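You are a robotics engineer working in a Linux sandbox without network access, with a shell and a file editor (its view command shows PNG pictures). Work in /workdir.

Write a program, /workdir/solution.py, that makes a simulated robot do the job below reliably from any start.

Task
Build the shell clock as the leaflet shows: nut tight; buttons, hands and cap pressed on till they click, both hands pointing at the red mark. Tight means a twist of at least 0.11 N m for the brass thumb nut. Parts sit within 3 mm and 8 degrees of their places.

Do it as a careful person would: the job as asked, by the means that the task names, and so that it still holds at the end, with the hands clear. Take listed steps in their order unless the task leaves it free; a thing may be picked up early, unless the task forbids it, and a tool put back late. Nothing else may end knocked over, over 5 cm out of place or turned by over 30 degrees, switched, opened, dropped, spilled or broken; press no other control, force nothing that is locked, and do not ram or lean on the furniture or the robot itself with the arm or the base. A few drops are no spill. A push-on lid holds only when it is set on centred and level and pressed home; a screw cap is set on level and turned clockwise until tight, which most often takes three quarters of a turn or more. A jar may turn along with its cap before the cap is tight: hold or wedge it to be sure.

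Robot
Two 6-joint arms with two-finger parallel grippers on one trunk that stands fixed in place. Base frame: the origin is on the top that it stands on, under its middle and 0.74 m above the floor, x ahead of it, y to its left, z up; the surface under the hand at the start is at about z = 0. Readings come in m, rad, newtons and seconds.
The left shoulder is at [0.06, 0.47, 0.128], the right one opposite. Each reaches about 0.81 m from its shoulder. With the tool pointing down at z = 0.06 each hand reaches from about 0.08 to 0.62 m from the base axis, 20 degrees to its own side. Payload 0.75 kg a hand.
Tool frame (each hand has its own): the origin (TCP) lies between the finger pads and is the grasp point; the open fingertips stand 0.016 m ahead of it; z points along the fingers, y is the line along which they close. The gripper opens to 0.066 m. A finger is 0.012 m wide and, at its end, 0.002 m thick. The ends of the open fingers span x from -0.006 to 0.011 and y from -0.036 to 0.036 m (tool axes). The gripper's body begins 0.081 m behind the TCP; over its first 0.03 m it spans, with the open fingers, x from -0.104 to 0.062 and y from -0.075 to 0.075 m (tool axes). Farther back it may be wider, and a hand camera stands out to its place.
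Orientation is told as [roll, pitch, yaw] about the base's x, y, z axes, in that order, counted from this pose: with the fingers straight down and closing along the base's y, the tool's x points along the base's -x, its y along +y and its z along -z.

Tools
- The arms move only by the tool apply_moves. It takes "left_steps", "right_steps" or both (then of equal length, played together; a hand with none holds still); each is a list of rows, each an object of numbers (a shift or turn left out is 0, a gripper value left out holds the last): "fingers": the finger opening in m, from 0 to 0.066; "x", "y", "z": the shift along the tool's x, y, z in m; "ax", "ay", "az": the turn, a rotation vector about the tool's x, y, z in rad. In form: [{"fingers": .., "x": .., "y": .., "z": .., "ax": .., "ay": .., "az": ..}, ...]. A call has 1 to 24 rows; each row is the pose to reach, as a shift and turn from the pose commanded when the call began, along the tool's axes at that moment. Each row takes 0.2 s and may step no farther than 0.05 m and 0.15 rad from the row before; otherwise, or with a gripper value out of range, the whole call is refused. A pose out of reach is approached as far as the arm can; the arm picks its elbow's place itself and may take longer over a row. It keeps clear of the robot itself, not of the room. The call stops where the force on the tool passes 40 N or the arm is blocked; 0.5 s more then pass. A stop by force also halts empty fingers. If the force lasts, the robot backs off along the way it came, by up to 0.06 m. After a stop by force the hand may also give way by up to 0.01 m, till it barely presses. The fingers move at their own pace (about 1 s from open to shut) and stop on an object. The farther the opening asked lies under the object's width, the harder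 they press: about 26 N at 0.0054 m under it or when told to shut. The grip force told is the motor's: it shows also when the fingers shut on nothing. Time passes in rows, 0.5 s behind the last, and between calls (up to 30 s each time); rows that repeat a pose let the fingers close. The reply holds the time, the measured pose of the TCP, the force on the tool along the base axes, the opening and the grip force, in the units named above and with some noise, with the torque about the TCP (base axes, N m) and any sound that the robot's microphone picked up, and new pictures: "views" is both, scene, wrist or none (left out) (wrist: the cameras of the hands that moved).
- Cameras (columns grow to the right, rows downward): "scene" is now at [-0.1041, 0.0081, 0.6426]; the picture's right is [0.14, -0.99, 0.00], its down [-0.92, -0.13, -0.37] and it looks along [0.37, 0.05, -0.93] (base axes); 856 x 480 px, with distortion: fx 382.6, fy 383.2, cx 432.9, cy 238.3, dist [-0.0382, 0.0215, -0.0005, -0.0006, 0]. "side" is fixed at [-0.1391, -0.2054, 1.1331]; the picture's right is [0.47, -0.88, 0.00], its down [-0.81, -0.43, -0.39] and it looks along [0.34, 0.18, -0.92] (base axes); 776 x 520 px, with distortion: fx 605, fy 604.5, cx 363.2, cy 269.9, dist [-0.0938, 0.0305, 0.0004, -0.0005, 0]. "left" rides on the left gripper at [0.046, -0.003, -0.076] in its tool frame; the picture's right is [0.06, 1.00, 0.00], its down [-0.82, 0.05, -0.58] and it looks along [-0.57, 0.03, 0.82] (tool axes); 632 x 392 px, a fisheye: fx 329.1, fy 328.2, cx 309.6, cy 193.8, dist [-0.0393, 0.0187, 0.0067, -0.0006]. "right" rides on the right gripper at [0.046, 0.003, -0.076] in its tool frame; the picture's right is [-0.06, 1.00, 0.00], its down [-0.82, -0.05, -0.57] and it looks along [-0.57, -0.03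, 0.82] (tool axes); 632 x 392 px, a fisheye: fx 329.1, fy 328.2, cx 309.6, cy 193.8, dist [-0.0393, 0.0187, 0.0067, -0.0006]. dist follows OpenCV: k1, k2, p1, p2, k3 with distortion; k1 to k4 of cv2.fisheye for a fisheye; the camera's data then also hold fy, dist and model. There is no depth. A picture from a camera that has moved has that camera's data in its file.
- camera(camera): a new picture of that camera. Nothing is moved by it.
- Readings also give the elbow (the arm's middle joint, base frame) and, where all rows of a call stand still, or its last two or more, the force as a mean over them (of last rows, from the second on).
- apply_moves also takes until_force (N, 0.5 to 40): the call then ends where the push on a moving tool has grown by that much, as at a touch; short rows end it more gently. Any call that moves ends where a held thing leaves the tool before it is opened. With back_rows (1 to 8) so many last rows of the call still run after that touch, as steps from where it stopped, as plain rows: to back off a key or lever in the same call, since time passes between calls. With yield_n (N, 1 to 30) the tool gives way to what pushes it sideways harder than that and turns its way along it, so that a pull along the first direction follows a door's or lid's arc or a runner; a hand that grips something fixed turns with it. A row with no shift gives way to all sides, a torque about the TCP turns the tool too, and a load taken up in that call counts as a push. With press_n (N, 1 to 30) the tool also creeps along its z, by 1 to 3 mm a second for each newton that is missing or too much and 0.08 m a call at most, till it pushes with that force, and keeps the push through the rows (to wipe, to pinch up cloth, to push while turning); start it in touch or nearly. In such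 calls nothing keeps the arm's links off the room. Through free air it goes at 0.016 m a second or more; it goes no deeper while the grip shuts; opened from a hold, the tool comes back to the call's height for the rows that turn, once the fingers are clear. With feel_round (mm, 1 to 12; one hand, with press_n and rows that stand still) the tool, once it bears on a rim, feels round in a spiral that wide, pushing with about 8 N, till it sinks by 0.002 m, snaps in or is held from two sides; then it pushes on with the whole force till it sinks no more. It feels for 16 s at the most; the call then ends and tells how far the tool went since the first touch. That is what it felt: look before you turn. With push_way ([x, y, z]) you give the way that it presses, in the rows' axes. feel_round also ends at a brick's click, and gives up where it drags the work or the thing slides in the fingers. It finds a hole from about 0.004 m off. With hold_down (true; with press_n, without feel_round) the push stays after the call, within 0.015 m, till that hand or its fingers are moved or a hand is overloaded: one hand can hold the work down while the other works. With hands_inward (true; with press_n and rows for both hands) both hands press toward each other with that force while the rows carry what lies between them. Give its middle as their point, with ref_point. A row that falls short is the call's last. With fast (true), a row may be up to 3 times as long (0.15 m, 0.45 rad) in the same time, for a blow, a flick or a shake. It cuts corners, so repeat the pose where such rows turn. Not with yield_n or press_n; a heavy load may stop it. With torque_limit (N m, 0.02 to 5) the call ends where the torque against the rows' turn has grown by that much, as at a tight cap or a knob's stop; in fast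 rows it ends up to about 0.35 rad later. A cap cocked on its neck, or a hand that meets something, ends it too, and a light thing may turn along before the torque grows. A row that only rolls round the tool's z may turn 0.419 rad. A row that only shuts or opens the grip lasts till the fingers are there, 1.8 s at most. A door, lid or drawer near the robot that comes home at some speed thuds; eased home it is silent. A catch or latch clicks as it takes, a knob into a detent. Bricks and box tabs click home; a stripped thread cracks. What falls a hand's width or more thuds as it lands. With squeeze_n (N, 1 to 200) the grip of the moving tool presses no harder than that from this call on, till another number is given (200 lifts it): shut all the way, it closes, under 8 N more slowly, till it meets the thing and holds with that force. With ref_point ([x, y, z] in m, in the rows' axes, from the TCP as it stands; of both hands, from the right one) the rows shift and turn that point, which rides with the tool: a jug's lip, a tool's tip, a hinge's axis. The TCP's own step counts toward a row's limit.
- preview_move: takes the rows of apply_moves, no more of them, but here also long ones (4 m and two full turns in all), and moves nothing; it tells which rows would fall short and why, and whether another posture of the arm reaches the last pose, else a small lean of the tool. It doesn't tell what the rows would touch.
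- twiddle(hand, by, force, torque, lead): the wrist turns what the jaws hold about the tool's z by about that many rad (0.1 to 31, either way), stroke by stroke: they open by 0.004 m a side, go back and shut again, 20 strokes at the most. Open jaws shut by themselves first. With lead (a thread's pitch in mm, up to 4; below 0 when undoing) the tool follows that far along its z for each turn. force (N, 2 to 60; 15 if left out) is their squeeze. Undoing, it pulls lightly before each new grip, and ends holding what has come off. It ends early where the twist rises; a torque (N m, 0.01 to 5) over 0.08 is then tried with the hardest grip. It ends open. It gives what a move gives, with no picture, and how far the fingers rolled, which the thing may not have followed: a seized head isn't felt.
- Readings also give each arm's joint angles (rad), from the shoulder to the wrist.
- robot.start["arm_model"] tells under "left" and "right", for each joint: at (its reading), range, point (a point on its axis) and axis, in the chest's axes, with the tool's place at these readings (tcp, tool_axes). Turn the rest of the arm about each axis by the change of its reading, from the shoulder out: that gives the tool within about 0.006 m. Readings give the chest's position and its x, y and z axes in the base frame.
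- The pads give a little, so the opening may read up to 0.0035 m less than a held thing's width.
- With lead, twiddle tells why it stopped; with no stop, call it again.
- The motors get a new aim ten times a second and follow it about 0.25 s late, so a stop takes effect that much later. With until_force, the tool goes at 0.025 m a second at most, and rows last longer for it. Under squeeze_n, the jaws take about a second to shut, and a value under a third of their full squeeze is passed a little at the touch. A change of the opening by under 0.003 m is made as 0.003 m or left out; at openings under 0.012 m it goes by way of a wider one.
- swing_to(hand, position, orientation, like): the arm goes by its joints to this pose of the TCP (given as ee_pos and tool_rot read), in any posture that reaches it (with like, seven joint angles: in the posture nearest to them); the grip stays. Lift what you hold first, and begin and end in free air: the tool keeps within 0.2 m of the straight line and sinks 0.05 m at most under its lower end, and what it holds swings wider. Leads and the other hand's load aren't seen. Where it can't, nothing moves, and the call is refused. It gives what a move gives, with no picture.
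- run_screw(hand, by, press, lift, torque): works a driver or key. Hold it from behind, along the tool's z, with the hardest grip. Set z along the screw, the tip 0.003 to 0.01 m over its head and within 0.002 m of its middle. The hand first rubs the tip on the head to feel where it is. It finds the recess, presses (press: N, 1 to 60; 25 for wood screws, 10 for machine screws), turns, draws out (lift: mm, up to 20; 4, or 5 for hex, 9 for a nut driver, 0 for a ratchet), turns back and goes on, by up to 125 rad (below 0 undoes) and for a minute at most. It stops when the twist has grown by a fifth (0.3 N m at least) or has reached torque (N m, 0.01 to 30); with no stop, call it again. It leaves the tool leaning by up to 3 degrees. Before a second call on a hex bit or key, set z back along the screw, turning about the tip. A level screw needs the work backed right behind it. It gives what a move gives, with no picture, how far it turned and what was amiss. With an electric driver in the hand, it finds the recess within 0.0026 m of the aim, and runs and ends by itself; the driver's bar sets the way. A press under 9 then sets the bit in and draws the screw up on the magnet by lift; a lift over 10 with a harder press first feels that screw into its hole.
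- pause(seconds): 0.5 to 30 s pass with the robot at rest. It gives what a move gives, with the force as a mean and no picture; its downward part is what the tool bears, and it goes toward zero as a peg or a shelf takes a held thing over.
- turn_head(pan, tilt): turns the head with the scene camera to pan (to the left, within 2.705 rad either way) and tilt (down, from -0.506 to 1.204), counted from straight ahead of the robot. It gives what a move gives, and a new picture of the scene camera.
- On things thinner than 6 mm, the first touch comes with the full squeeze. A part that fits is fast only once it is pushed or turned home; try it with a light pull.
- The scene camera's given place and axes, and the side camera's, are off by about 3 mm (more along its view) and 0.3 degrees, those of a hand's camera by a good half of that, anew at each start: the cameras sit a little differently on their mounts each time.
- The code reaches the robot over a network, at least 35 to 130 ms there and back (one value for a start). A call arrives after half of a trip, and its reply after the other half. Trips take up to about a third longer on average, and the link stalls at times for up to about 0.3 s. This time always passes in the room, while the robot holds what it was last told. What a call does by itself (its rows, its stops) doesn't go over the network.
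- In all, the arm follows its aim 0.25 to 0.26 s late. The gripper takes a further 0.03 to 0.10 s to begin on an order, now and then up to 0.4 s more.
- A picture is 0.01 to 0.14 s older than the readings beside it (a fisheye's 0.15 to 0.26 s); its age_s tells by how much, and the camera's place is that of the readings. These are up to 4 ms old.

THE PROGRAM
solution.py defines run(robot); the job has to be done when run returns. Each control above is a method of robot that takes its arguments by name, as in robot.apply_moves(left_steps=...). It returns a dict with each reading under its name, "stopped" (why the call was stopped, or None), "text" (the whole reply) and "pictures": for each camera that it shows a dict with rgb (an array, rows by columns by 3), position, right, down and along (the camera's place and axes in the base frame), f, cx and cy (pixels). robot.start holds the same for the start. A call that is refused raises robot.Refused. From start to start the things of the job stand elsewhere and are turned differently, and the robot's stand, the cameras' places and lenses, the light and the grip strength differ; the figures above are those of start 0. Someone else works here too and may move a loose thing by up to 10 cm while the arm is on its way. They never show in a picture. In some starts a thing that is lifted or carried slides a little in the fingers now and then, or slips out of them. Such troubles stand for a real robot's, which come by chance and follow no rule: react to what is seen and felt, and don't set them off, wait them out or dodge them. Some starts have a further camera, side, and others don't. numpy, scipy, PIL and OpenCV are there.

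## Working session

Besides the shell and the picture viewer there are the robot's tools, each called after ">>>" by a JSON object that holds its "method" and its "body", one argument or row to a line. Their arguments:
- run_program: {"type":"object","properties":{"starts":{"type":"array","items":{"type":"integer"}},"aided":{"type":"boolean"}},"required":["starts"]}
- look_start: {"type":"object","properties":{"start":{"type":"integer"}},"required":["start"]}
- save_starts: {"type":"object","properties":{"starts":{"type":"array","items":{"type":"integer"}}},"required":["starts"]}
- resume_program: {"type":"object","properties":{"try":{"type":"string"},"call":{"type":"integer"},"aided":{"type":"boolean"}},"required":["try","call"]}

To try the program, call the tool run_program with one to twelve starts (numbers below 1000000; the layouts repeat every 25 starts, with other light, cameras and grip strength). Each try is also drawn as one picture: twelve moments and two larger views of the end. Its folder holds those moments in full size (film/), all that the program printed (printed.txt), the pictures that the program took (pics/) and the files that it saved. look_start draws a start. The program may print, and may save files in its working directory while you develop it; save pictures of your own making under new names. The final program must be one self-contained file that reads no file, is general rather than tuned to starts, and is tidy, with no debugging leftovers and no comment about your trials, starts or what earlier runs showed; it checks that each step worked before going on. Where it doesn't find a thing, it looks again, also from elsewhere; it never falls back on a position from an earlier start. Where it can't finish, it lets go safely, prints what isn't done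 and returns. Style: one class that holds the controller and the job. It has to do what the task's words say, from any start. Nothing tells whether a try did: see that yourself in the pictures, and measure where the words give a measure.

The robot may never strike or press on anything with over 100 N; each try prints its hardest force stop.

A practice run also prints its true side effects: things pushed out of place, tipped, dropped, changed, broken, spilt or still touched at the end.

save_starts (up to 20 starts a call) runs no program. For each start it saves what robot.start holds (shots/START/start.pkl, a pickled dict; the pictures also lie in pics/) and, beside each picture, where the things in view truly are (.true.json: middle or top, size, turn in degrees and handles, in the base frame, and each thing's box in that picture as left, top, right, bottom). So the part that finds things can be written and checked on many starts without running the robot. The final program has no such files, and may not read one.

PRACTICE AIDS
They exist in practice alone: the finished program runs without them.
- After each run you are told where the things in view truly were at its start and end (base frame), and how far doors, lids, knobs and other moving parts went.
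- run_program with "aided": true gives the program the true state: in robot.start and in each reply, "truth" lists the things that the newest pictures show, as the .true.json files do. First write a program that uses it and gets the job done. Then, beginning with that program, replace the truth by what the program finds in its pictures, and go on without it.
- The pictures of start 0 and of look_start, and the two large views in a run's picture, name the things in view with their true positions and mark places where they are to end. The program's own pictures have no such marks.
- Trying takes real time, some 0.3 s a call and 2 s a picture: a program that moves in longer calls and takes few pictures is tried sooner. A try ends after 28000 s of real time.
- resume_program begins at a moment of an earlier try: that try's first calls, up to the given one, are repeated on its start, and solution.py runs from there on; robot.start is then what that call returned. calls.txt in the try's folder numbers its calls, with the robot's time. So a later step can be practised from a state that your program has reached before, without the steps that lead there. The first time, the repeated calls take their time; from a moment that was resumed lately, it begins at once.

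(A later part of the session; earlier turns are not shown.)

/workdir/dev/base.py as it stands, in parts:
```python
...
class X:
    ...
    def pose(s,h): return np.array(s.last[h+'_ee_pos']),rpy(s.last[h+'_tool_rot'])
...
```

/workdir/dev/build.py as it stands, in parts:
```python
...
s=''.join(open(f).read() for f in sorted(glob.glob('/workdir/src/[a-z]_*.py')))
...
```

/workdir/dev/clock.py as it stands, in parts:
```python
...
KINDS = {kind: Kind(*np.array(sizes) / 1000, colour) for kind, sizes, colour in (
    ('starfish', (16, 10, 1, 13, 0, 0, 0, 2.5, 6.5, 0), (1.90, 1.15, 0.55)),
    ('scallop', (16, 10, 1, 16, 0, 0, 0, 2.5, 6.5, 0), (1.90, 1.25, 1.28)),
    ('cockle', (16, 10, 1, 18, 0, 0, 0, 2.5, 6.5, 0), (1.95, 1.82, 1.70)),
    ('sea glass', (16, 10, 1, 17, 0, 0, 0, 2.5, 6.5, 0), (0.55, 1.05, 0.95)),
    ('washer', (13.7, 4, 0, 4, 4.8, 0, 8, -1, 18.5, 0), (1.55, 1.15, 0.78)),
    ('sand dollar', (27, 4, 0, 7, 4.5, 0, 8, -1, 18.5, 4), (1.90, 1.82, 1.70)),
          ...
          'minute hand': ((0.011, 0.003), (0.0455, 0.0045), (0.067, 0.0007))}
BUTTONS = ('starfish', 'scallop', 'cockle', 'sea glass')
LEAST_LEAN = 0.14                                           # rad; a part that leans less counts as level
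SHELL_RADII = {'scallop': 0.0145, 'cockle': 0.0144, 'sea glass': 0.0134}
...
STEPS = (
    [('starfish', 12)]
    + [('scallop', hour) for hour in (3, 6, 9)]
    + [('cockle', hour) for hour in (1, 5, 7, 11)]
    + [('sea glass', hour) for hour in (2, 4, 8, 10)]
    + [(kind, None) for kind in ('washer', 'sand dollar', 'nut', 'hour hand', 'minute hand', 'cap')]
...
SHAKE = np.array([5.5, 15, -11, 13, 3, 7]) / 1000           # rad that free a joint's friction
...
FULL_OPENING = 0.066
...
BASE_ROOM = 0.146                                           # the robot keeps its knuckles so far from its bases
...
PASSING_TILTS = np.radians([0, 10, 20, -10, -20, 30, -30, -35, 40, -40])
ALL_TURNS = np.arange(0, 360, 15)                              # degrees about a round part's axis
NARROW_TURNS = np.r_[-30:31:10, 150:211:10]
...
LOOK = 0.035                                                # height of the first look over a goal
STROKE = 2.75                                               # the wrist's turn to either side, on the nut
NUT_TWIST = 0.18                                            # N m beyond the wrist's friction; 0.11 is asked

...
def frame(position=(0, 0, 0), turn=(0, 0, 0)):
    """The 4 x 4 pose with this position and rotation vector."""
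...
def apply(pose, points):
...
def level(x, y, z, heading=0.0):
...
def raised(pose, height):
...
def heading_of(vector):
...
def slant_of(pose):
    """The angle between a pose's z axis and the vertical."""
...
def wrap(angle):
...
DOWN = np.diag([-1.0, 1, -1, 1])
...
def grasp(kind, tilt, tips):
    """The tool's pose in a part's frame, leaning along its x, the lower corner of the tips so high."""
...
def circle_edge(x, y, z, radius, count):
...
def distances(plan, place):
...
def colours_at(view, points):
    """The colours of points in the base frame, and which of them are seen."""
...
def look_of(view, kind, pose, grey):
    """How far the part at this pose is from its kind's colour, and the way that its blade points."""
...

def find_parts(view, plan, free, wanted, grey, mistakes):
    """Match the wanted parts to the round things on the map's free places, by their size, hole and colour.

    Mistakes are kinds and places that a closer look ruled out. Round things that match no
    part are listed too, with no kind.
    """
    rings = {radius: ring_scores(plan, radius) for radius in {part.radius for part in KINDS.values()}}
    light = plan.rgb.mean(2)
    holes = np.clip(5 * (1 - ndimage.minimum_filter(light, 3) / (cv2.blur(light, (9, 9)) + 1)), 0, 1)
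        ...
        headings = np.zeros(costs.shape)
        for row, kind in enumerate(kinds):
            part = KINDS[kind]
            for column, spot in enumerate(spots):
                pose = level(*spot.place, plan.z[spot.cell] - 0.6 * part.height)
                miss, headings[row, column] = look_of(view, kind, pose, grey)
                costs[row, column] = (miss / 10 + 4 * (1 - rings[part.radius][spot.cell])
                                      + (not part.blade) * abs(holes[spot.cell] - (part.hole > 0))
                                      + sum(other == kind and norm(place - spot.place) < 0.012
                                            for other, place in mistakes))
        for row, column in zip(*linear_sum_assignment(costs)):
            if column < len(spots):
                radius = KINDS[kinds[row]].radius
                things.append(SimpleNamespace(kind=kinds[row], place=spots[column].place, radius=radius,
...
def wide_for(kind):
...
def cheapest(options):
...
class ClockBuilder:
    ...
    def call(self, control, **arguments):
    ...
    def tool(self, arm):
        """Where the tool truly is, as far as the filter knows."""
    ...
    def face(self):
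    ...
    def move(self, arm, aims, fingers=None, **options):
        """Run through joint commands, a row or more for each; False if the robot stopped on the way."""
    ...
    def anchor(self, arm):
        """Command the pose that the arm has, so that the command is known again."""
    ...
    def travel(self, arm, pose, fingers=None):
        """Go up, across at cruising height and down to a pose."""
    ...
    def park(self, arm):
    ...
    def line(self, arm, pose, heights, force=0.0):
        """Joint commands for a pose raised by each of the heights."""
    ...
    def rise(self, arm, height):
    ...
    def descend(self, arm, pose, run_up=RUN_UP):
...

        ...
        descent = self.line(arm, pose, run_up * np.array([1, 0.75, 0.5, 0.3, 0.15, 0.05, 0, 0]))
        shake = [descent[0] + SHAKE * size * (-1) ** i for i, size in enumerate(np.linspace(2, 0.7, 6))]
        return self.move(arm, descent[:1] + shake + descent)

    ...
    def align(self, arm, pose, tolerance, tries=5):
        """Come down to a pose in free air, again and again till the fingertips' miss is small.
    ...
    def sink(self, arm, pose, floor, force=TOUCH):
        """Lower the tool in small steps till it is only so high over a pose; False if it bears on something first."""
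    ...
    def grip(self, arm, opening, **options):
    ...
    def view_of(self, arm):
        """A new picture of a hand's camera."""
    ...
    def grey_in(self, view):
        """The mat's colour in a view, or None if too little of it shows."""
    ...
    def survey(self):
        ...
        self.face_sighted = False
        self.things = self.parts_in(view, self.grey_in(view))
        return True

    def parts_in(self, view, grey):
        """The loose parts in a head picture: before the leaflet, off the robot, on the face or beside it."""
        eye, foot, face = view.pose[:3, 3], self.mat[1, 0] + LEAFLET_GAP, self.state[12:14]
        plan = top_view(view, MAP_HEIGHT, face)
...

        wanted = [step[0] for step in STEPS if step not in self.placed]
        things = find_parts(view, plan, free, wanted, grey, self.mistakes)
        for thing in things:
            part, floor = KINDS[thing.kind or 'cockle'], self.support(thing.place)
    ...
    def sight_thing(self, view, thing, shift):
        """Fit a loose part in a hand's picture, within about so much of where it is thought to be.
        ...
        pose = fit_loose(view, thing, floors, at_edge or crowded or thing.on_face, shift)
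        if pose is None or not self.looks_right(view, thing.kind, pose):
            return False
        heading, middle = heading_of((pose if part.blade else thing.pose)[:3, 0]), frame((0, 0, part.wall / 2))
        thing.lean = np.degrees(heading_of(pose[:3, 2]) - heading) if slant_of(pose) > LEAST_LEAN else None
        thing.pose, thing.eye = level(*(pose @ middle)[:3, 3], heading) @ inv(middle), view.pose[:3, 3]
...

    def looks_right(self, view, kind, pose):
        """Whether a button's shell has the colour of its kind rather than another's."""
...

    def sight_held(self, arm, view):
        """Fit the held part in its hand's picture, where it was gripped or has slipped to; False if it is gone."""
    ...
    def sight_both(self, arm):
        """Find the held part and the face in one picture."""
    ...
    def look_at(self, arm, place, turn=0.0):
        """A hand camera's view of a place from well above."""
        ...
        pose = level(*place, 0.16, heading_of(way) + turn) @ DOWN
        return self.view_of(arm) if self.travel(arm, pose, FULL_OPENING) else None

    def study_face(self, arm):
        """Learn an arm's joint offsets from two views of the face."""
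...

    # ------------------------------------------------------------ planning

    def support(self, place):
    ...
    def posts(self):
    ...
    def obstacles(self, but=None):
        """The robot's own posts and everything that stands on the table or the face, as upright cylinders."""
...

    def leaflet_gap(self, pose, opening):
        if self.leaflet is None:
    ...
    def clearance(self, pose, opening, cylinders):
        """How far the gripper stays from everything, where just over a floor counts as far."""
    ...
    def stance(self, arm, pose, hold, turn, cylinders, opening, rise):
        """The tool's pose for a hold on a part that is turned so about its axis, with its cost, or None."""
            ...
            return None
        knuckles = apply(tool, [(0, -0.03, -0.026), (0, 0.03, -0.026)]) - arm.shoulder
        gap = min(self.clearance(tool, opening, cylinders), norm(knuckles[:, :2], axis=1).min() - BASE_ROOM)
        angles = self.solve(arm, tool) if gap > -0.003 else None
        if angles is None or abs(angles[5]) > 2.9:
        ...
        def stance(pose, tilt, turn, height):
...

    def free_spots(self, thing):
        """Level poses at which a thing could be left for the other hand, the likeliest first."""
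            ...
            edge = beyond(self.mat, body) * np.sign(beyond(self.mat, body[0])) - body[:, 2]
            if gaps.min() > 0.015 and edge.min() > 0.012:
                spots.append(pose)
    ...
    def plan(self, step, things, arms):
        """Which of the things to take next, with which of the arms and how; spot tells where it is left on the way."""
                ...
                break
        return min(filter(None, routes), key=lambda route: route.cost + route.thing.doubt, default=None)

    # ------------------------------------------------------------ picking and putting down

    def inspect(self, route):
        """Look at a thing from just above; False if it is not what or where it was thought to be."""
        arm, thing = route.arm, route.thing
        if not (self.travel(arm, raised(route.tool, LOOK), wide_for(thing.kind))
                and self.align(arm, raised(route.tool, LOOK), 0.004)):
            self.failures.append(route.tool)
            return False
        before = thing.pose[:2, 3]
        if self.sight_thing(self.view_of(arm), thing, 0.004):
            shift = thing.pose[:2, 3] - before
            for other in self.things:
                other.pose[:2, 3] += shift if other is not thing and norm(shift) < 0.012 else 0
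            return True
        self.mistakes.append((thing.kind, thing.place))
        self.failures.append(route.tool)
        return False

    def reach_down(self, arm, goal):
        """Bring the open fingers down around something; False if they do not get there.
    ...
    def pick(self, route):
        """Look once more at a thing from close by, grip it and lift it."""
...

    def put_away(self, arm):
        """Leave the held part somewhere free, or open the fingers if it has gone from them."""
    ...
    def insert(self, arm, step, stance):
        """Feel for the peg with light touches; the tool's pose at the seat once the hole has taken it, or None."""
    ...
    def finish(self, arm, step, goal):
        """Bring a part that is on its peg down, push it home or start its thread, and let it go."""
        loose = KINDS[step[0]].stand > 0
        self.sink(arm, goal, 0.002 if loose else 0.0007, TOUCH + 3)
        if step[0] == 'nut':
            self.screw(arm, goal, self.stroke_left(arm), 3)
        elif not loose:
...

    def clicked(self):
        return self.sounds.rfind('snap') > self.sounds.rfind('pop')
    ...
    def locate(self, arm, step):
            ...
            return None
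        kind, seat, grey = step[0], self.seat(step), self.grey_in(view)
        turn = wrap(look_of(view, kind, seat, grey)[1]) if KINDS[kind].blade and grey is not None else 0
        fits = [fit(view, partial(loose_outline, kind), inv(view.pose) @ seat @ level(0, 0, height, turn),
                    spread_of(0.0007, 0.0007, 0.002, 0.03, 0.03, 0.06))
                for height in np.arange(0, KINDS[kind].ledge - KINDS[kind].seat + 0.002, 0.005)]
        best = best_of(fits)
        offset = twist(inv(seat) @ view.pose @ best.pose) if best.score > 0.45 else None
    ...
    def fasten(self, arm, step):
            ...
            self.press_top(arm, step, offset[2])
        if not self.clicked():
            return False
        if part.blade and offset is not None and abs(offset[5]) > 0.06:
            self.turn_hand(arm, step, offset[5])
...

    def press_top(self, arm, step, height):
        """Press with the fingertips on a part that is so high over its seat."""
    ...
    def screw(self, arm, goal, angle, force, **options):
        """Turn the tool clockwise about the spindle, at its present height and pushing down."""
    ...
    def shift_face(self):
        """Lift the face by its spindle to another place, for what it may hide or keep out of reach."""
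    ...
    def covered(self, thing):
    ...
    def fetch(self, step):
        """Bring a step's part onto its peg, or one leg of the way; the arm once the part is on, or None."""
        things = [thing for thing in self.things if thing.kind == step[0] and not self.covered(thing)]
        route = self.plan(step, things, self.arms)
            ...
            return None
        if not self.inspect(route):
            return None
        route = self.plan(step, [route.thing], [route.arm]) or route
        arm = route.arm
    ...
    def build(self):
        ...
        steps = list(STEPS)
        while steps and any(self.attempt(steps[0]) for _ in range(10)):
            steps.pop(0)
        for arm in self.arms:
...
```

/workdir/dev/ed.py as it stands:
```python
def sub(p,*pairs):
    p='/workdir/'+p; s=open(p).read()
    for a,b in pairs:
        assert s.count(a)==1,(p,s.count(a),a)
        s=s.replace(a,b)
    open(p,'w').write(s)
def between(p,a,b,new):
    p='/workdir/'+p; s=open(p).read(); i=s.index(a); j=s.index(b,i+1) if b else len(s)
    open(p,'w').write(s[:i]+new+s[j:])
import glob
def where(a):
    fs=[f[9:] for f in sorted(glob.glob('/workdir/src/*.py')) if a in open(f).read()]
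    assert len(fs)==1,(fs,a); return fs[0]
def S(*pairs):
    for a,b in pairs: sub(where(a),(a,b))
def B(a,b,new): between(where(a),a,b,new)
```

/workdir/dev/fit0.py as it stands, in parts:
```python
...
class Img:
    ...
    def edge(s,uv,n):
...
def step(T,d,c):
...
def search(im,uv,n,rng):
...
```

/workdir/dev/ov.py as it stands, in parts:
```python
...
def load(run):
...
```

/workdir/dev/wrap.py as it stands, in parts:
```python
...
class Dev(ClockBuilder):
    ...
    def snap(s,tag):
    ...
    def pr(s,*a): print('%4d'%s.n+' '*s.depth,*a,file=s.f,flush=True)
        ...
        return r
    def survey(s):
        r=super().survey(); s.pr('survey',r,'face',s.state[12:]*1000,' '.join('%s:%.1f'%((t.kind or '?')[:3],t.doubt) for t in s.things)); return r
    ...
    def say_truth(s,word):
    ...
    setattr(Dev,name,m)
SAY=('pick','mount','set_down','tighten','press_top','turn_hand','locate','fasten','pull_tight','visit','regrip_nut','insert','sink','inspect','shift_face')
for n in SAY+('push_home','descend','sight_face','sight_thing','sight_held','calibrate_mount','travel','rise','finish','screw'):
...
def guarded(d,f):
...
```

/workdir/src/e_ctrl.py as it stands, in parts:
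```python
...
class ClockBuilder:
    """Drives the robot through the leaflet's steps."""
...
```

View /workdir/view/a.png

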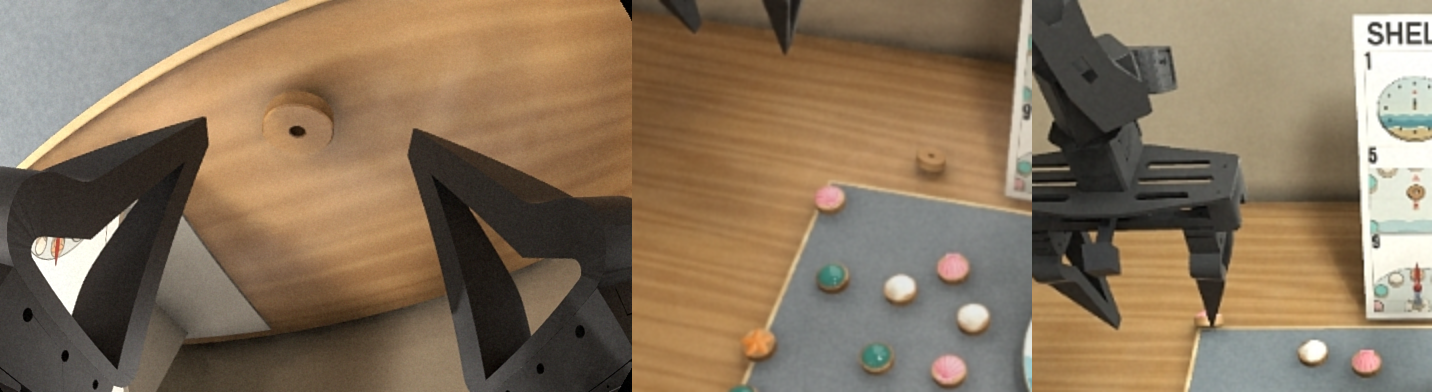

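```bash
cd /workdir/dev; cp -r ../src ../src_ctx7; python - <<'E'
from ed import *
S(("""    ('washer', (13.7,""","""    ('upturned', (16, 10, 1, 10, 3.5, 0, 5, 2.5, 0, 0), (1.45, 1.05, 0.62)),
    ('washer', (13.7,"""),
("""BUTTONS = ('starfish', 'scallop', 'cockle', 'sea glass')
""","""# The buttons' shells, by their shares of red, green and blue; an upturned button shows none.
TINTS = {'starfish': (0.52, 0.31, 0.17), 'scallop': (0.42, 0.28, 0.30),
         'cockle': (0.34, 0.34, 0.32), 'sea glass': (0.19, 0.42, 0.39)}
"""),
("""NUT_TWIST = 0.18 ""","""DOUBTFUL = 3                                                # a match this poor calls for a closer search
NUT_TWIST = 0.18 """),
("""                                      + sum(other == kind and norm(place - spot.place) < 0.012
                                            for other, place in mistakes))""","""                                      + sum(1.5 for other, place in mistakes
                                            if other == kind and norm(place - spot.place) < 0.012))"""),
("""def find_parts(view""","""def looks_right(view, kind, pose):
    \"\"\"Whether a button has its kind's tint rather than another's, or, if upturned, a dark hole.\"\"\"
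    rings = [circle_edge(0, 0, min(KINDS[kind].height, 0.013), radius, 12)[:, :3]
             for radius in (0.002, 0.004, 0.006, 0.008)]
    colours, seen = colours_at(view, apply(pose, np.array(rings)))
    if kind == 'upturned':
        return seen.all() and colours[0].mean() < 0.7 * colours[2:].mean()
    if kind not in TINTS or not seen.any():
        return seen.any()
    tint = np.median(colours[seen] / (colours[seen].sum(1, keepdims=True) + 1), 0)
    return kind == min(TINTS, key=lambda other: norm(tint - TINTS[other]))


def find_parts(view"""),
("""        shake = [descent[0] + SHAKE * size * (-1) ** i for i, size in enumerate(np.linspace(2, 0.7, 6))]
""","""        sizes = np.linspace(2, 0.7, 6) if self.base_gap(arm, pose) > 0.012 else []
        shake = [descent[0] + SHAKE * size * (-1) ** i for i, size in enumerate(sizes)]
"""),
("""        knuckles = apply(tool, [(0, -0.03, -0.026), (0, 0.03, -0.026)]) - arm.shoulder
        gap = min(self.clearance(tool, opening, cylinders), norm(knuckles[:, :2], axis=1).min() - BASE_ROOM)
""","""        gap = min(self.clearance(tool, opening, cylinders), self.base_gap(arm, tool))
"""),
("""    def leaflet_gap(self""","""    def base_gap(self, arm, pose):
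        knuckles = apply(pose, [(0, -0.03, -0.026), (0, 0.03, -0.026)]) - arm.shoulder
        return norm(knuckles[:, :2], axis=1).min() - BASE_ROOM

    def leaflet_gap(self"""),
("not self.looks_right(view, thing.kind, pose)","not looks_right(view, thing.kind, pose)"),
("""        thing.lean = np.degrees(""","""        thing.axis = pose[:3, 2]
        thing.lean = np.degrees("""),
("""        self.things = self.parts_in(view, self.grey_in(view))
""","""        self.things = self.parts_in(view, [step[0] for step in STEPS if step not in self.placed])
"""),
("""    def parts_in(self, view, grey):
        \"\"\"The loose parts in a head picture: before the leaflet, off the robot, on the face or beside it.\"\"\"
""","""    def parts_in(self, view, wanted, known=()):
        \"\"\"The loose parts in a picture but for the known ones: before the leaflet, off the robot, on or by the face.\"\"\"
        grey = self.grey_in(view)
        if grey is None:
            return []
"""),
("""
        wanted = [step[0] for step in STEPS if step not in self.placed]
        things = find_parts(""","""        for thing in known:
            free &= distances(plan, thing.pose[:2, 3]) > thing.radius + 0.004

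        things = find_parts("""),
("""    # ------------------------------------------------------------ planning
""","""    def search(self, kind):
        \"\"\"Look over the table with the hand cameras for a part of this kind or an upturned button; the thing, or None.\"\"\"
        wanted = [kind, 'upturned'] if kind in TINTS else [kind]
        known = [thing for thing in self.things if thing.doubt < DOUBTFUL]
        for arm in self.arms:
            for bearing, distance in product((-0.3, -0.75, -1.2, 0.2), (0.5, 0.35, 0.2)):
                way = np.array([np.cos(bearing), np.sin(bearing) * np.sign(arm.shoulder[1])])
                view = self.look_at(arm, arm.shoulder[:2] + distance * way)
                for thing in self.parts_in(view, wanted, known) if view else []:
                    if thing.kind and self.sight_thing(view, thing, 0.004):
                        self.things = [other for other in self.things
                                       if norm(other.pose[:2, 3] - thing.pose[:2, 3]) > 0.02] + [thing]
                        self.park(arm)
                        return thing
            self.park(arm)
        return None

    # ------------------------------------------------------------ planning
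"""),
("""        return self.view_of(arm) if self.travel(arm, pose, FULL_OPENING) else None
""","""        if self.clearance(pose, FULL_OPENING, np.array(self.posts())) < 0.01:
            return None
        return self.view_of(arm) if self.travel(arm, pose, FULL_OPENING) else None
"""),
("""        kind, seat, grey = step[0], self.seat(step), self.grey_in(view)
        turn = wrap(look_of(view, kind, seat, grey)[1]) if KINDS[kind].blade and grey is not None else 0
""","""        kind, seat = step[0], self.seat(step)
        turns = (-0.25, 0, 0.25) if KINDS[kind].blade else (0,)
"""),
("""                for height in np.arange(0, KINDS[kind].ledge - KINDS[kind].seat + 0.002, 0.005)]
""","""                for height in np.arange(0, KINDS[kind].ledge - KINDS[kind].seat + 0.002, 0.005) for turn in turns]
"""),
("""        loose = KINDS[step[0]].stand > 0
        self.sink(""","""        loose = KINDS[step[0]].stand > 0
        if KINDS[step[0]].blade:
            goal = self.point_hand(arm, step, goal)
        self.sink("""),
("""    def clicked(self):""","""    def point_hand(self, arm, step, goal):
        \"\"\"Turn a held clock hand on the spindle till it points at the red mark; the tool's pose at the seat.\"\"\"
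        for _ in range(3):
            if not self.sight_both(arm):
                break
            seat = self.seat(step)
            error = heading_of((inv(seat) @ self.tool(arm) @ arm.held.pose)[:3, 0])
            if abs(error) < 0.04:
                break
            self.screw(arm, goal, error, 0)
            goal = seat @ level(0, 0, 0, -error) @ inv(seat) @ goal
        return goal

    def clicked(self):"""),
("for _ in range(10)):\n            steps.pop","for _ in range(16)):\n            steps.pop"),
)
B("    def looks_right(self, view, kind, pose):","    def sight_held(","")
B("""        if not self.clicked():
            return False
        if part.blade and offset""","    def press_top(","""        return self.clicked() and not (part.blade and offset is not None and abs(offset[5]) > np.radians(8))

""")
S(("""        return min(filter(None, routes), key=lambda route: route.cost + route.thing.doubt, default=None)
""","""        return min(filter(None, routes), key=lambda route: route.cost + route.thing.doubt, default=None)

    def plan_roll(self, thing, arms):
        \"\"\"How to grip an upturned button and stand it on its rim, with its underside rolled as far down as may be.\"\"\"
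        part, cylinders, routes = KINDS[thing.kind], self.obstacles(but=thing), []
        opening, spots = wide_for(thing.kind), [spot for spot in self.free_spots(thing, 0.03) if spot[2, 3] > 0]
        turns = ALL_TURNS if thing.lean is None else NARROW_TURNS + thing.lean
        for arm in arms:
            near = sorted(spots, key=lambda spot: abs(norm(spot[:2, 3] - arm.shoulder[:2]) - 0.36))[:12:3]
            puts = {last: cheapest(self.stance(arm, raised(spot, part.radius - part.wall / 2), grasp(thing.kind, last, 0),
                                               turn, cylinders, opening, 0.02) for spot in near for turn in ALL_TURNS)
                    for last in ROLLING_TILTS[[0, -1]]}
            for first, turn, last in product(ROLLING_TILTS, turns, puts):
                take = self.stance(arm, thing.pose, grasp(thing.kind, first, part.tips), turn, cylinders, opening, LOOK)
                if take and puts[last]:
                    axis = (puts[last].tool @ inv(take.tool))[:3, :3] @ thing.axis
                    askew = abs(thing.axis @ take.tool[:3, 1])
                    routes += [SimpleNamespace(cost=take.cost + puts[last].cost + 6 * axis[2] + 6 * askew, arm=arm,
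                                               thing=thing, tool=take.tool, hold=inv(thing.pose) @ take.tool,
                                               put=puts[last].tool, axis=axis)] * (axis[2] < 0.45)
        return cheapest(routes)
"""),
("""    def free_spots(self, thing):""","""    def free_spots(self, thing, room=0.015):"""),
("""gaps.min() > 0.015 and edge.min() > 0.012""","""gaps.min() > room and edge.min() > room - 0.003"""),
("""ALL_TURNS = np""","""ROLLING_TILTS = np.radians([-35, -20, 0, 20, 35, 48])
ALL_TURNS = np"""),
("""    def put_away(self""","""    def turn_over(self, thing):
        \"\"\"Pick up an upturned button, stand it on its rim and tip it onto its underside in a light grip.\"\"\"
        route = self.plan_roll(thing, self.arms)
        if route is None or not self.inspect(route):
            return
        route = self.plan_roll(thing, [route.arm]) or route
        arm = route.arm
        if not self.pick(route):
            self.failures.append(route.tool)
        elif self.travel(arm, raised(route.put, 0.02)):
            self.align(arm, raised(route.put, 0.008), 0.002)
            self.sink(arm, route.put, -0.004)
            stand, way = self.tool(arm), np.r_[route.axis[:2], 0] / norm(route.axis[:2])
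            self.grip(arm, 0, squeeze_n=6)
            self.move(arm, [self.line(arm, frame(0.017 * share * way) @ stand, [-0.005 * share ** 2], 3)[0]
                            for share in np.linspace(0, 1, 10)])
            self.grip(arm, wide_for(thing.kind), squeeze_n=200)
            arm.held = None
            self.rise(arm, 0.04)
        if arm.held:
            self.put_away(arm)

    def put_away(self"""),
)
B("""        things = [thing for thing in self.things if thing.kind == step[0] and not self.covered(thing)]""","""        if not self.inspect(route):
            return None
        route = self.plan(step""","""        things = [thing for thing in self.things if thing.kind == step[0]]
        found = None if any(thing.doubt < DOUBTFUL for thing in things) else self.search(step[0])
        if found and found.kind == 'upturned' and not self.covered(found):
            self.turn_over(found)
            return None
        things = [thing for thing in ([found] if found else things) if not self.covered(thing)]
        route = self.plan(step, things, self.arms)
        if route is None:
            self.mistakes = self.mistakes if things else []
            self.shift_face()
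            return None
""")
sub('dev/wrap.py',("'inspect','shift_face')","'inspect','shift_face','search','turn_over','point_hand')"),
("""    def survey(s):""","""    def plan_roll(s,*a):
        t=time.process_time(); r=super().plan_roll(*a)
        s.pr('NOTE roll',r and '%s cost %.1f at %s axis0 %s turn %d tilt %.0f put %s tilt %.0f axis %s'%(r.arm.name,r.cost,r.thing.pose[:3,3]*1000,r.thing.axis*100,np.degrees(heading_of(-r.tool[:3,0])),np.degrees(slant_of(r.hold@DOWN)),r.put[:3,3]*1000,np.degrees(slant_of(r.put@DOWN)),r.axis*100),'cpu %.1f'%(time.process_time()-t))
        return r
    def parts_in(s,view,wanted,*a):
        r=super().parts_in(view,wanted,*a)
        if a: s.pr('NOTE parts',' '.join('%s:%.1f%s'%((t.kind or '?')[:3],t.doubt,t.place*1000) for t in r))
        return r
    def survey(s):"""))
E
python build.py; grep -n "BUTTONS" clock.py; cat build.py
cat > ../solution.py <<'E'
import sys; sys.path.insert(0,'/workdir/dev')
from wrap import *
def run(robot):
    d=Dev(robot)
    def f():
        for arm in d.arms: d.anchor(arm)
        d.call('turn_head', pan=0.0, tilt=1.15)
        d.survey()
        for arm in d.arms: d.study_face(arm)
        up=any(t['tilt']>100 for t in d.readings['truth'])
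        for k in range(2):
            d.survey(); d._step=('cockle',1) if up or k else ('scallop',3)
            d.snap('search')
            t=d.search(d._step[0]); d.pr('NOTE found',t and (t.kind,t.pose[:3,3]*1000))
            if t is None or t.kind!='upturned': break
            d.snap('turn'); d.turn_over(t)
        d.survey(); d.say_truth('cockle')
    guarded(d,f)
E
python p1.py 8 2>&1 | tail -5
```

```text
import glob
s=''.join(open(f).read() for f in sorted(glob.glob('/workdir/src/[a-z]_*.py')))
open('/workdir/dev/clock.py','w').write(s)
8 [ 0.3  -0.01 -0.  ] 4s hou:3.3r0
```

```bash
cd /workdir/dev; python - <<'E'
from ed import *
S(("[spot for spot in self.free_spots(thing, 0.03) if spot[2, 3] > 0]","self.free_spots(thing, 0.03)"),
("""            near = sorted(spots, key=lambda spot: abs(norm(spot[:2, 3] - arm.shoulder[:2]) - 0.36))[:12:3]
            puts = {last: cheapest(self.stance(arm, raised(spot, part.radius - part.wall / 2), grasp(thing.kind, last, 0),
                                               turn, cylinders, opening, 0.02) for spot in near for turn in ALL_TURNS)
""","""            spots.sort(key=lambda spot: abs(norm(spot[:2, 3] - arm.shoulder[:2]) - 0.36) - 10 * spot[2, 3])
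            stands = [raised(spot, part.radius - part.wall / 2) for spot in spots[:24:3]]
            puts = {last: cheapest(self.stance(arm, stand, grasp(thing.kind, last, 0), turn, cylinders, opening, 0.02)
                                   for stand in stands for turn in ALL_TURNS)
"""))
E
python build.py; cat > t_roll.py <<'E'
from ov import *
import time
np.set_printoptions(precision=1,suppress=True)
st=pickle.load(open('../shots/8/start.pkl','rb'))
c=ClockBuilder(SimpleNamespace(start=st,camera=lambda camera:{**st,'text':''}))
for a in c.arms: a.parked=True
c.survey(); print(c.mat,c.leaflet)
for way in np.arange(0,360,45):
    ax=np.array([np.sin(.36)*np.cos(np.radians(way)),np.sin(.36)*np.sin(np.radians(way)),np.cos(.36)])
    th=SimpleNamespace(kind='upturned',pose=level(.512,.263,.006),lean=float(way),axis=ax,radius=.016)
    t=time.time(); r=c.plan_roll(th,c.arms)
    print(way,r and (r.arm.name,round(r.cost,1),round(np.degrees(slant_of(r.hold@DOWN))),r.put[:3,3]*1000,round(np.degrees(slant_of(r.put@DOWN))),r.axis*100),round(time.time()-t,1))
E
python t_roll.py
```

```text
[[ 0.1 -0.4]
 [ 0.5  0.4]] -0.03999999999999937Traceback (most recent call last):
  File "/workdir/dev/t_roll.py", line 11, in <module>
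    t=time.time(); r=c.plan_roll(th,c.arms)
                     ~~~~~~~~~~~^^^^^^^^^^^
  File "/workdir/dev/clock.py", line 1283, in plan_roll
    routes += [SimpleNamespace(cost=take.cost + puts[last].cost + 6 * axis[2] + 6 * askew, arm=arm,
              ~~~~~~~~~~~~~~~~~~~~~~~~~~~~~~~~~~~~~~~~~~~~~~~~~~~~~~~~~~~~~~~~~~~~~~~~~~~~~~~~~~~~~
                               thing=thing, tool=take.tool, hold=inv(thing.pose) @ take.tool,
                               ~~~~~~~~~~~~~~~~~~~~~~~~~~~~~~~~~~~~~~~~~~~~~~~~~~~~~~~~~~~~~~
                               put=puts[last].tool, axis=axis)] * (axis[2] < 0.45)
                               ~~~~~~~~~~~~~~~~~~~~~~~~~~~~~~~~~^~~~~~~~~~~~~~~~~~
TypeError: can't multiply sequence by non-int of type 'numpy.bool'
```

```bash
cd /workdir/dev; python - <<'E'
from ed import *
B("""                if take and puts[last]:
                    axis =""","""        return cheapest(routes)""","""                put = puts[last]
                axis = take and put and (put.tool @ inv(take.tool))[:3, :3] @ thing.axis
                if axis is not None and axis[2] < 0.45:
                    cost = take.cost + put.cost + 6 * axis[2] + 6 * abs(thing.axis @ take.tool[:3, 1])
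                    routes.append(SimpleNamespace(cost=cost, arm=arm, thing=thing, tool=take.tool,
                                                  hold=inv(thing.pose) @ take.tool, put=put.tool, axis=axis))
""")
E
python build.py; python t_roll.py
```

```text
[[ 0.1 -0.4]
 [ 0.5  0.4]] -0.03999999999999937
0 ('left', np.float64(0.4), 48, array([ 60. , 189.6,  25.1]), 35, array([ -0. , -97.2, -23.6])) 1.2
45 ('left', np.float64(1.1), 20, array([ 60. , 168.3,  27.9]), 48, array([-6.1, 99.8,  2.9])) 1.2
90 ('left', np.float64(2.8), 20, array([ 60. , 189.6,  25.1]), 35, array([-12. , -95.7,  26.6])) 1.2
135 ('left', np.float64(4.0), 20, array([ 60. , 189.6,  25.1]), 35, array([ 17.6, -94.2,  28.7])) 1.2
180 ('left', np.float64(0.4), 20, array([ 60. , 168.3,  27.9]), 48, array([  0. , 100. ,   2.4])) 1.3
225 ('left', np.float64(-0.8), 35, array([ 60. , 168.3,  27.9]), 48, array([  0. ,  97.2, -23.6])) 1.3
270 ('left', np.float64(-0.5), 35, array([ 60. , 168.3,  27.9]), 48, array([  0. ,  97.2, -23.6])) 1.2
315 ('left', np.float64(-0.2), 35, array([ 60. , 168.3,  27.9]), 48, array([  6.1,  97.1, -23. ])) 1.2
```

>>> {"method": "run_program", "body": {
  "starts": [8,33,18],
  "aided": true
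}}

```text
start 8: the program ran to its end; ended at 37 s after 21 calls; force stops 1, the hardest at 40 N; side effects: none; picture: runs/022_start8/film.png
truly, at the start (base frame, m): clock face middle [0.296, -0.006, 0.049], turned -90.0 degrees; cork washer middle [0.196, -0.206, 0.022], turned 90.0 degrees; drilled sand dollar middle [0.296, -0.206, 0.024], turned 90.0 degrees; starfish button middle [0.247, 0.358, 0.019], turned -71.0 degrees; scallop button middle [0.432, 0.349, 0.02], turned -36.0 degrees; scallop button middle [0.256, 0.174, 0.02], turned -90.0 degrees; scallop button middle [0.371, 0.2, 0.02], turned 104.0 degrees; cockle button middle [0.317, 0.166, 0.021], turned -70.0 degrees; cockle button middle [0.191, 0.238, 0.021], turned 74.0 degrees; cockle button middle [0.336, 0.244, 0.021], turned -90.0 degrees; cockle button middle [0.512, 0.263, 0.009], turned -92.0 degrees; sea glass button middle [0.13, 0.138, 0.021], turned -71.0 degrees; sea glass button middle [0.336, 0.314, 0.021], turned -90.0 degrees; sea glass button middle [0.256, 0.244, 0.021], turned -90.0 degrees; sea glass button middle [0.186, 0.352, 0.021], turned -11.0 degrees; brass thumb nut middle [0.396, -0.206, 0.016], turned -90.0 degrees
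truly, at the end (base frame, m): clock face middle [0.296, -0.006, 0.049], turned -90.0 degrees; cork washer middle [0.196, -0.206, 0.022], turned 90.0 degrees; drilled sand dollar middle [0.296, -0.206, 0.024], turned 90.0 degrees; starfish button middle [0.247, 0.358, 0.019], turned -71.0 degrees; scallop button middle [0.432, 0.349, 0.02], turned -36.0 degrees; scallop button middle [0.256, 0.174, 0.02], turned -90.0 degrees; scallop button middle [0.371, 0.2, 0.02], turned 104.0 degrees; cockle button middle [0.317, 0.166, 0.021], turned -70.0 degrees; cockle button middle [0.191, 0.238, 0.021], turned 74.0 degrees; cockle button middle [0.336, 0.244, 0.021], turned -90.0 degrees; cockle button middle [0.512, 0.263, 0.009], turned -92.0 degrees; sea glass button middle [0.13, 0.138, 0.021], turned -71.0 degrees; sea glass button middle [0.336, 0.314, 0.021], turned -90.0 degrees; sea glass button middle [0.256, 0.244, 0.021], turned -90.0 degrees; sea glass button middle [0.186, 0.352, 0.021], turned -11.0 degrees; brass thumb nut middle [0.396, -0.206, 0.016], turned -90.0 degrees
done 0 calls 20 t 37.2 cpu 4

start 33: the program ran to its end; ended at 96 s after 50 calls; force stops 0; side effects: none; picture: runs/022_start33/film.png
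truly, at the start (base frame, m): clock face middle [0.296, -0.006, 0.049], turned -90.0 degrees; cork washer middle [0.196, -0.206, 0.022], turned 90.0 degrees; drilled sand dollar middle [0.296, -0.206, 0.024], turned 90.0 degrees; starfish button middle [0.247, 0.358, 0.019], turned -71.0 degrees; scallop button middle [0.432, 0.349, 0.02], turned -36.0 degrees; scallop button middle [0.256, 0.174, 0.02], turned -90.0 degrees; scallop button middle [0.371, 0.2, 0.02], turned 104.0 degrees; cockle button middle [0.317, 0.166, 0.021], turned -70.0 degrees; cockle button middle [0.191, 0.238, 0.021], turned 74.0 degrees; cockle button middle [0.336, 0.244, 0.021], turned -90.0 degrees; cockle button middle [0.512, 0.263, 0.009], turned -92.0 degrees; sea glass button middle [0.13, 0.138, 0.021], turned -71.0 degrees; sea glass button middle [0.336, 0.314, 0.021], turned -90.0 degrees; sea glass button middle [0.256, 0.244, 0.021], turned -90.0 degrees; sea glass button middle [0.186, 0.352, 0.021], turned -11.0 degrees; brass thumb nut middle [0.396, -0.206, 0.016], turned -90.0 degrees
truly, at the end (base frame, m): clock face middle [0.296, -0.006, 0.049], turned -90.0 degrees; cork washer middle [0.196, -0.206, 0.022], turned 90.0 degrees; drilled sand dollar middle [0.296, -0.206, 0.024], turned 90.0 degrees; starfish button middle [0.247, 0.358, 0.019], turned -71.0 degrees; scallop button middle [0.432, 0.349, 0.02], turned -36.0 degrees; scallop button middle [0.256, 0.174, 0.02], turned -90.0 degrees; scallop button middle [0.371, 0.2, 0.02], turned 104.0 degrees; cockle button middle [0.317, 0.166, 0.021], turned -70.0 degrees; cockle button middle [0.191, 0.238, 0.021], turned 74.0 degrees; cockle button middle [0.336, 0.244, 0.021], turned -90.0 degrees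; cockle button middle [0.508, 0.212, 0.009], turned -96.0 degrees; sea glass button middle [0.13, 0.138, 0.021], turned -71.0 degrees; sea glass button middle [0.336, 0.314, 0.021], turned -90.0 degrees; sea glass button middle [0.256, 0.244, 0.021], turned -90.0 degrees; sea glass button middle [0.186, 0.352, 0.021], turned -11.0 degrees; brass thumb nut middle [0.396, -0.206, 0.016], turned -90.0 degrees
done 0 calls 47 t 95.4 cpu 8

start 18: the program ran to its end; ended at 40 s after 21 calls; force stops 0; side effects: none; picture: runs/022_start18/film.png
truly, at the start (base frame, m): clock face middle [0.346, -0.106, 0.049], turned -90.0 degrees; cork washer middle [0.246, -0.306, 0.022], turned 90.0 degrees; drilled sand dollar middle [0.346, -0.306, 0.024], turned 90.0 degrees; starfish button middle [0.306, 0.214, 0.019], turned -90.0 degrees; scallop button middle [0.522, 0.251, 0.017], turned 18.0 degrees; scallop button middle [0.292, 0.105, 0.02], turned 114.0 degrees; scallop button middle [0.454, 0.07, 0.02], turned 89.0 degrees; cockle button middle [0.351, 0.061, 0.021], turned -145.0 degrees; cockle button middle [0.193, 0.14, 0.021], turned -124.0 degrees; cockle button middle [0.346, 0.168, 0.021], turned -124.0 degrees; cockle button middle [0.469, 0.129, 0.021], turned 177.0 degrees; sea glass button middle [0.225, 0.056, 0.021], turned -89.0 degrees; sea glass button middle [0.349, 0.245, 0.021], turned -57.0 degrees; sea glass button middle [0.306, 0.144, 0.021], turned -90.0 degrees; sea glass button middle [0.24, 0.22, 0.021], turned -93.0 degrees; brass thumb nut middle [0.402, -0.27, 0.016], turned -168.0 degrees
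truly, at the end (base frame, m): clock face middle [0.346, -0.106, 0.049], turned -90.0 degrees; cork washer middle [0.246, -0.306, 0.022], turned 90.0 degrees; drilled sand dollar middle [0.346, -0.306, 0.024], turned 90.0 degrees; starfish button middle [0.306, 0.214, 0.019], turned -90.0 degrees; scallop button middle [0.522, 0.251, 0.017], turned 18.0 degrees; scallop button middle [0.292, 0.105, 0.02], turned 114.0 degrees; scallop button middle [0.454, 0.07, 0.02], turned 89.0 degrees; cockle button middle [0.351, 0.061, 0.021], turned -145.0 degrees; cockle button middle [0.193, 0.14, 0.021], turned -124.0 degrees; cockle button middle [0.346, 0.168, 0.021], turned -124.0 degrees; cockle button middle [0.469, 0.129, 0.021], turned 177.0 degrees; sea glass button middle [0.225, 0.056, 0.021], turned -89.0 degrees; sea glass button middle [0.349, 0.245, 0.021], turned -57.0 degrees; sea glass button middle [0.306, 0.144, 0.021], turned -90.0 degrees; sea glass button middle [0.24, 0.22, 0.021], turned -93.0 degrees; brass thumb nut middle [0.402, -0.27, 0.016], turned -168.0 degrees
done 0 calls 21 t 40.0 cpu 5
```

```bash
cd /workdir/runs; for s in 8 33 18; do echo == $s; cut -c1-260 022_start$s/log.txt | grep -v "off \[" | tail -42; done
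```

```text
== 8
   6 survey True face [304.0  -8.0  -2.3] san:0.9 sta:1.5 sca:1.0 sca:1.2 sca:1.0 coc:1.0 coc:1.0 coc:1.2 coc:3.3 sea:1.3 sea:1.4 sea:1.5 sea:1.6 was:0.3 nut:1.0 hou:1.9 min:1.2 cap:0.8
   8 fit 1 calibrate_mount 0.96 n178 [ 0.2 -0.4  1.3  0.2 -0.0 -1.0]
   8 fit 2 sight_face 0.89 n235 [-9.8 18.1 -0.2 26.3 67.1 98.3]
  10 fit 3 sight_face 0.90 n232 [ 1.4  0.1 -0.2 -0.9 -0.9 -0.1]
  11 TEXT ['right hand out of reach, approached as far as the arm can: row 15 (row 15: the arm would meet the other arm; short by 0.024 m and 0.017 rad)', 'stopped in row 16 (left hand): the force on the tool passed its limit at 40 N (the readings are from aft
  16 survey True face [302.4  -2.5  34.8] san:0.9 sta:1.5 sca:1.3 sca:1.0 sca:1.0 coc:1.1 coc:1.1 coc:0.9 sea:1.2 sea:1.4 sea:1.6 sea:1.6 was:0.3 nut:1.1 hou:1.9 min:1.2 cap:0.8
  18 NOTE parts coc:2.8[514.0 120.0] upt:2.5[522.0 262.0]
  18 fit 4 sight_thing 0.48 n130 [ -0.4  -5.6   0.2  24.2 -10.9  -0.0]
  19 search -> namespace(kind='cockle', place=array([0.5, 0.1]), radius=np.float64(0.016), heading=np.float64(0.0), doubt=np.float64(2.757267951965332), pose=array([[1.0, 0.0, 0.0, 0.5],
       [0.0, 1.0, 0.0, 0.1],
       [0.0, 0.0, 1.0, 0.0],
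       [0.0, 0.0, 0.0, 1.0]]), eye=array([0.5, 0.3, 0.2]), lean=None, on_face=False, axis=array([-0.0, -0.0,  1.0]))
  19 NOTE found ('cockle', array([514.6, 103.9,   0.2]))
  20 survey True face [302.4  -2.5  34.8] san:0.9 sta:1.5 sca:1.3 sca:1.0 sca:1.1 coc:1.1 coc:1.2 coc:1.0 coc:3.4 sea:1.4 sea:1.4 sea:1.6 sea:1.7 was:0.3 nut:1.1 hou:1.9 min:1.2 cap:0.8
  20 NOTE truth cockle button [317.0 166.0  21.0] -70.0 tilt 0 [0.012, 0.03]
  20 NOTE truth cockle button [191.0 238.0  21.0] 74.0 tilt 0 [0.012, 0.03]
  20 NOTE truth cockle button [336.0 244.0  21.0] -90.0 tilt 0 [0.012, 0.03]
  20 NOTE truth cockle button [512.0 263.0   9.0] -92.0 tilt 159 [-0.008, 0.025]
== 33
  19 fit 5 sight_thing 0.55 n86 [ 1.2 -0.1 -5.8  7.4 10.3  0.0]
  20 search -> namespace(kind='upturned', place=array([0.5, 0.3]), radius=np.float64(0.016), heading=np.float64(0.0), doubt=np.float64(2.101837635040283), pose=array([[ 1.0,  0.0,  0.0,  0.5],
       [ 0.0,  1.0,  0.0,  0.3],
       [ 0.0,  0.0,  1.0, -0.0],
       [ 0.0,  0.0,  0.0,  1.0]]), eye=array([0.5, 0.3, 0.2]), lean=None, on_face=False, axis=array([ 0.0, -0.0,  1.0]))
  20 NOTE found ('upturned', array([518.4, 256.5,  -0.8]))
  20 NOTE roll left cost 1.6 at [518.4 256.5  -0.8] axis0 [  1.0  -0.7 100.0] turn 44 tilt 35 put [414.2 125.8  39.9] tilt 48 axis [-71.0  69.3  12.4] cpu 1.0
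  22 align x1 True [2.9 1.2 7.0] lag [0.0 0.0 0.0 0.0 0.0 0.0]
  23 fit 6 sight_thing 0.67 n72 [-2.7 -0.1  0.5 12.9 11.4  0.0]
  23 inspect -> True
  23 NOTE roll left cost 1.6 at [515.8 256.4  -0.3] axis0 [  1.1  -1.3 100.0] turn 44 tilt 35 put [414.2 125.8  39.9] tilt 48 axis [-71.4  69.0  12.1] cpu 0.6
  26 align x2 True [0.2 0.3 0.8] lag [-0.7  4.4 13.3  3.8 -4.7 -6.9]
  27 fit 7 sight_thing 0.55 n72 [  1.1  -0.4  -0.2  22.7 -11.5  -0.0]
  28 align x1 True [0.6 0.5 2.3] lag [-0.7  4.4 13.3  3.8 -4.7 -6.9]
  29 sink tip [517.1 256.7   7.6] F [ 1.5 -0.4  3.4] T 0.07 op 43.9/0 
  30 sink tip [516.7 256.9   5.7] F [-1.3  0.1  1.2] T 0.06 op 43.9/0 
  31 sink tip [516.4 256.7   5.2] F [-4.6  1.2  4.1] T -0.02 op 44.1/0 
  31 sink -> True
  32 pick tip [516.3 257.6   4.5] F [-4.0  1.1  5.2] T -0.03 op 31.6/33 
  33 pick -> True
  34 TEXT ['stopped in row 10 (left hand): the held thing left the tool; the commanded pose is now the measured one']
  35 turn_over held-seat [102.9 234.1  65.4] F [-0.5  0.5  0.2] T -0.02 J7 0.61 op 10.0 
  36 turn_over -> None
  39 survey True face [298.8  -1.5  21.7] san:0.7 sta:1.3 sca:1.0 sca:0.9 sca:1.0 coc:0.7 coc:0.8 coc:1.0 sea:1.4 sea:1.5 sea:1.6 sea:1.8 was:0.3 nut:1.5 hou:1.8 min:1.4 cap:0.7
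  41 NOTE parts coc:3.8[506.0 142.0] upt:2.1[510.0 212.0]
  41 fit 8 sight_thing 0.36 n130 [  0.4  -4.9   0.1 -13.7 -11.6   0.0]
  41 fit 9 sight_thing 0.56 n97 [  2.3  -2.5  -5.4 -10.3  -3.9  -0.0]
  42 search -> namespace(kind='upturned', place=array([0.5, 0.2]), radius=np.float64(0.016), heading=np.float64(0.0), doubt=np.float64(2.097257137298584), pose=array([[ 1.0,  0.0,  0.0,  0.5],
       [ 0.0,  1.0,  0.0,  0.2],
       [ 0.0,  0.0,  1.0, -0.0],
       [ 0.0,  0.0,  0.0,  1.0]]), eye=array([0.5, 0.3, 0.2]), lean=None, on_face=False, axis=array([-0.0,  0.0,  1.0]))
  42 NOTE found ('upturned', array([513.2, 203.9,  -0.4]))
  42 NOTE roll left cost 1.9 at [513.2 203.9  -0.4] axis0 [ -0.4   1.0 100.0] turn 105 tilt 35 put [414.2 125.8  39.9] tilt 48 axis [-70.0  70.2  13.3] cpu 0.9
  44 align x1 True [-0.0 -0.8  3.0] lag [-0.7  4.4 13.3  3.8 -4.7 -6.9]
  45 fit 10 sight_thing 0.55 n72 [-8.3  4.4  0.5 -4.6 -7.9  0.0]
  45 inspect -> False
  45 turn_over -> None
  47 survey True face [298.8  -1.5  21.7] san:0.7 sta:1.4 sca:1.1 sca:1.0 sca:1.0 coc:0.9 coc:1.1 coc:0.8 sea:1.5 sea:1.6 sea:1.7 sea:1.9 was:0.2 nut:1.5 hou:1.8 min:1.4 cap:0.8 ?:inf
  47 NOTE truth cockle button [317.0 166.0  21.0] -70.0 tilt 0 [0.012, 0.03]
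  47 NOTE truth cockle button [191.0 238.0  21.0] 74.0 tilt 0 [0.012, 0.03]
  47 NOTE truth cockle button [336.0 244.0  21.0] -90.0 tilt 0 [0.012, 0.03]
  47 NOTE truth cockle button [508.0 212.0   9.0] -96.0 tilt 149 [-0.009, 0.027]
== 18
   6 survey True face [ 350.0 -102.0  -40.8] san:0.1 sta:1.2 sca:3.7 sca:0.4 sca:0.7 coc:0.3 coc:0.5 coc:0.4 coc:0.5 sea:0.9 sea:0.9 sea:1.0 sea:1.1 was:0.5 nut:0.8 hou:2.3 min:2.2 cap:0.7
   8 fit 1 calibrate_mount 0.91 n178 [ 1.2  1.4 -0.5 -0.4  0.2 -1.0]
   8 fit 2 sight_face 0.83 n294 [-0.8  3.2 -5.1 28.1 -9.9 43.4]
  10 fit 3 sight_face 0.81 n272 [-0.4 -0.9  0.3 -2.5 -2.7 -3.7]
  12 fit 4 calibrate_mount 0.85 n178 [ 1.0 -0.9 -2.1  0.9  0.1  0.4]
  12 fit 5 sight_face 0.88 n187 [-9.7 -5.4  1.4 17.9 39.6 66.6]
  14 fit 6 sight_face 0.90 n215 [ 0.2  1.4 -0.1  1.7 -0.9 -1.2]
  17 survey True face [ 347.2 -104.7    1.9] san:0.1 sta:1.1 sca:0.7 sca:3.7 sca:0.4 coc:0.3 coc:0.5 coc:0.3 coc:0.5 sea:1.0 sea:1.0 sea:1.0 sea:1.0 was:0.6 nut:0.8 hou:2.3 min:2.2 cap:0.6
  19 NOTE parts sca:2.7[520.0 248.0] upt:3.9[522.0 266.0]
  19 fit 7 sight_thing 0.78 n130 [ -2.2   1.5   0.6 -51.6 794.2  17.4]
  20 search -> namespace(kind='scallop', place=array([0.5, 0.2]), radius=np.float64(0.016), heading=np.float64(0.0), doubt=np.float64(2.7184972763061523), pose=array([[1.0, 0.0, 0.0, 0.5],
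       [0.0, 1.0, 0.0, 0.3],
       [0.0, 0.0, 1.0, 0.0],
       [0.0, 0.0, 0.0, 1.0]]), eye=array([0.5, 0.3, 0.2]), lean=np.float64(4.24265001843108), on_face=False, axis=array([0.7, 0.1, 0.7]))
  20 NOTE found ('scallop', array([521.3, 250.0,  11.1]))
  21 survey True face [ 347.2 -104.7    1.9] san:0.2 sta:1.2 sca:0.5 sca:0.7 sca:0.4 coc:0.3 coc:0.5 coc:0.4 coc:3.7 sea:0.9 sea:0.9 sea:1.1 sea:1.1 was:0.6 nut:0.8 hou:2.3 min:2.2 cap:0.7 ?:inf
  21 NOTE truth cockle button [351.0  61.0  21.0] -145.0 tilt 0 [0.012, 0.03]
  21 NOTE truth cockle button [193.0 140.0  21.0] -124.0 tilt 0 [0.012, 0.03]
  21 NOTE truth cockle button [346.0 168.0  21.0] -124.0 tilt 0 [0.012, 0.03]
  21 NOTE truth cockle button [469.0 129.0  21.0] 177.0 tilt 0 [0.012, 0.03]
```

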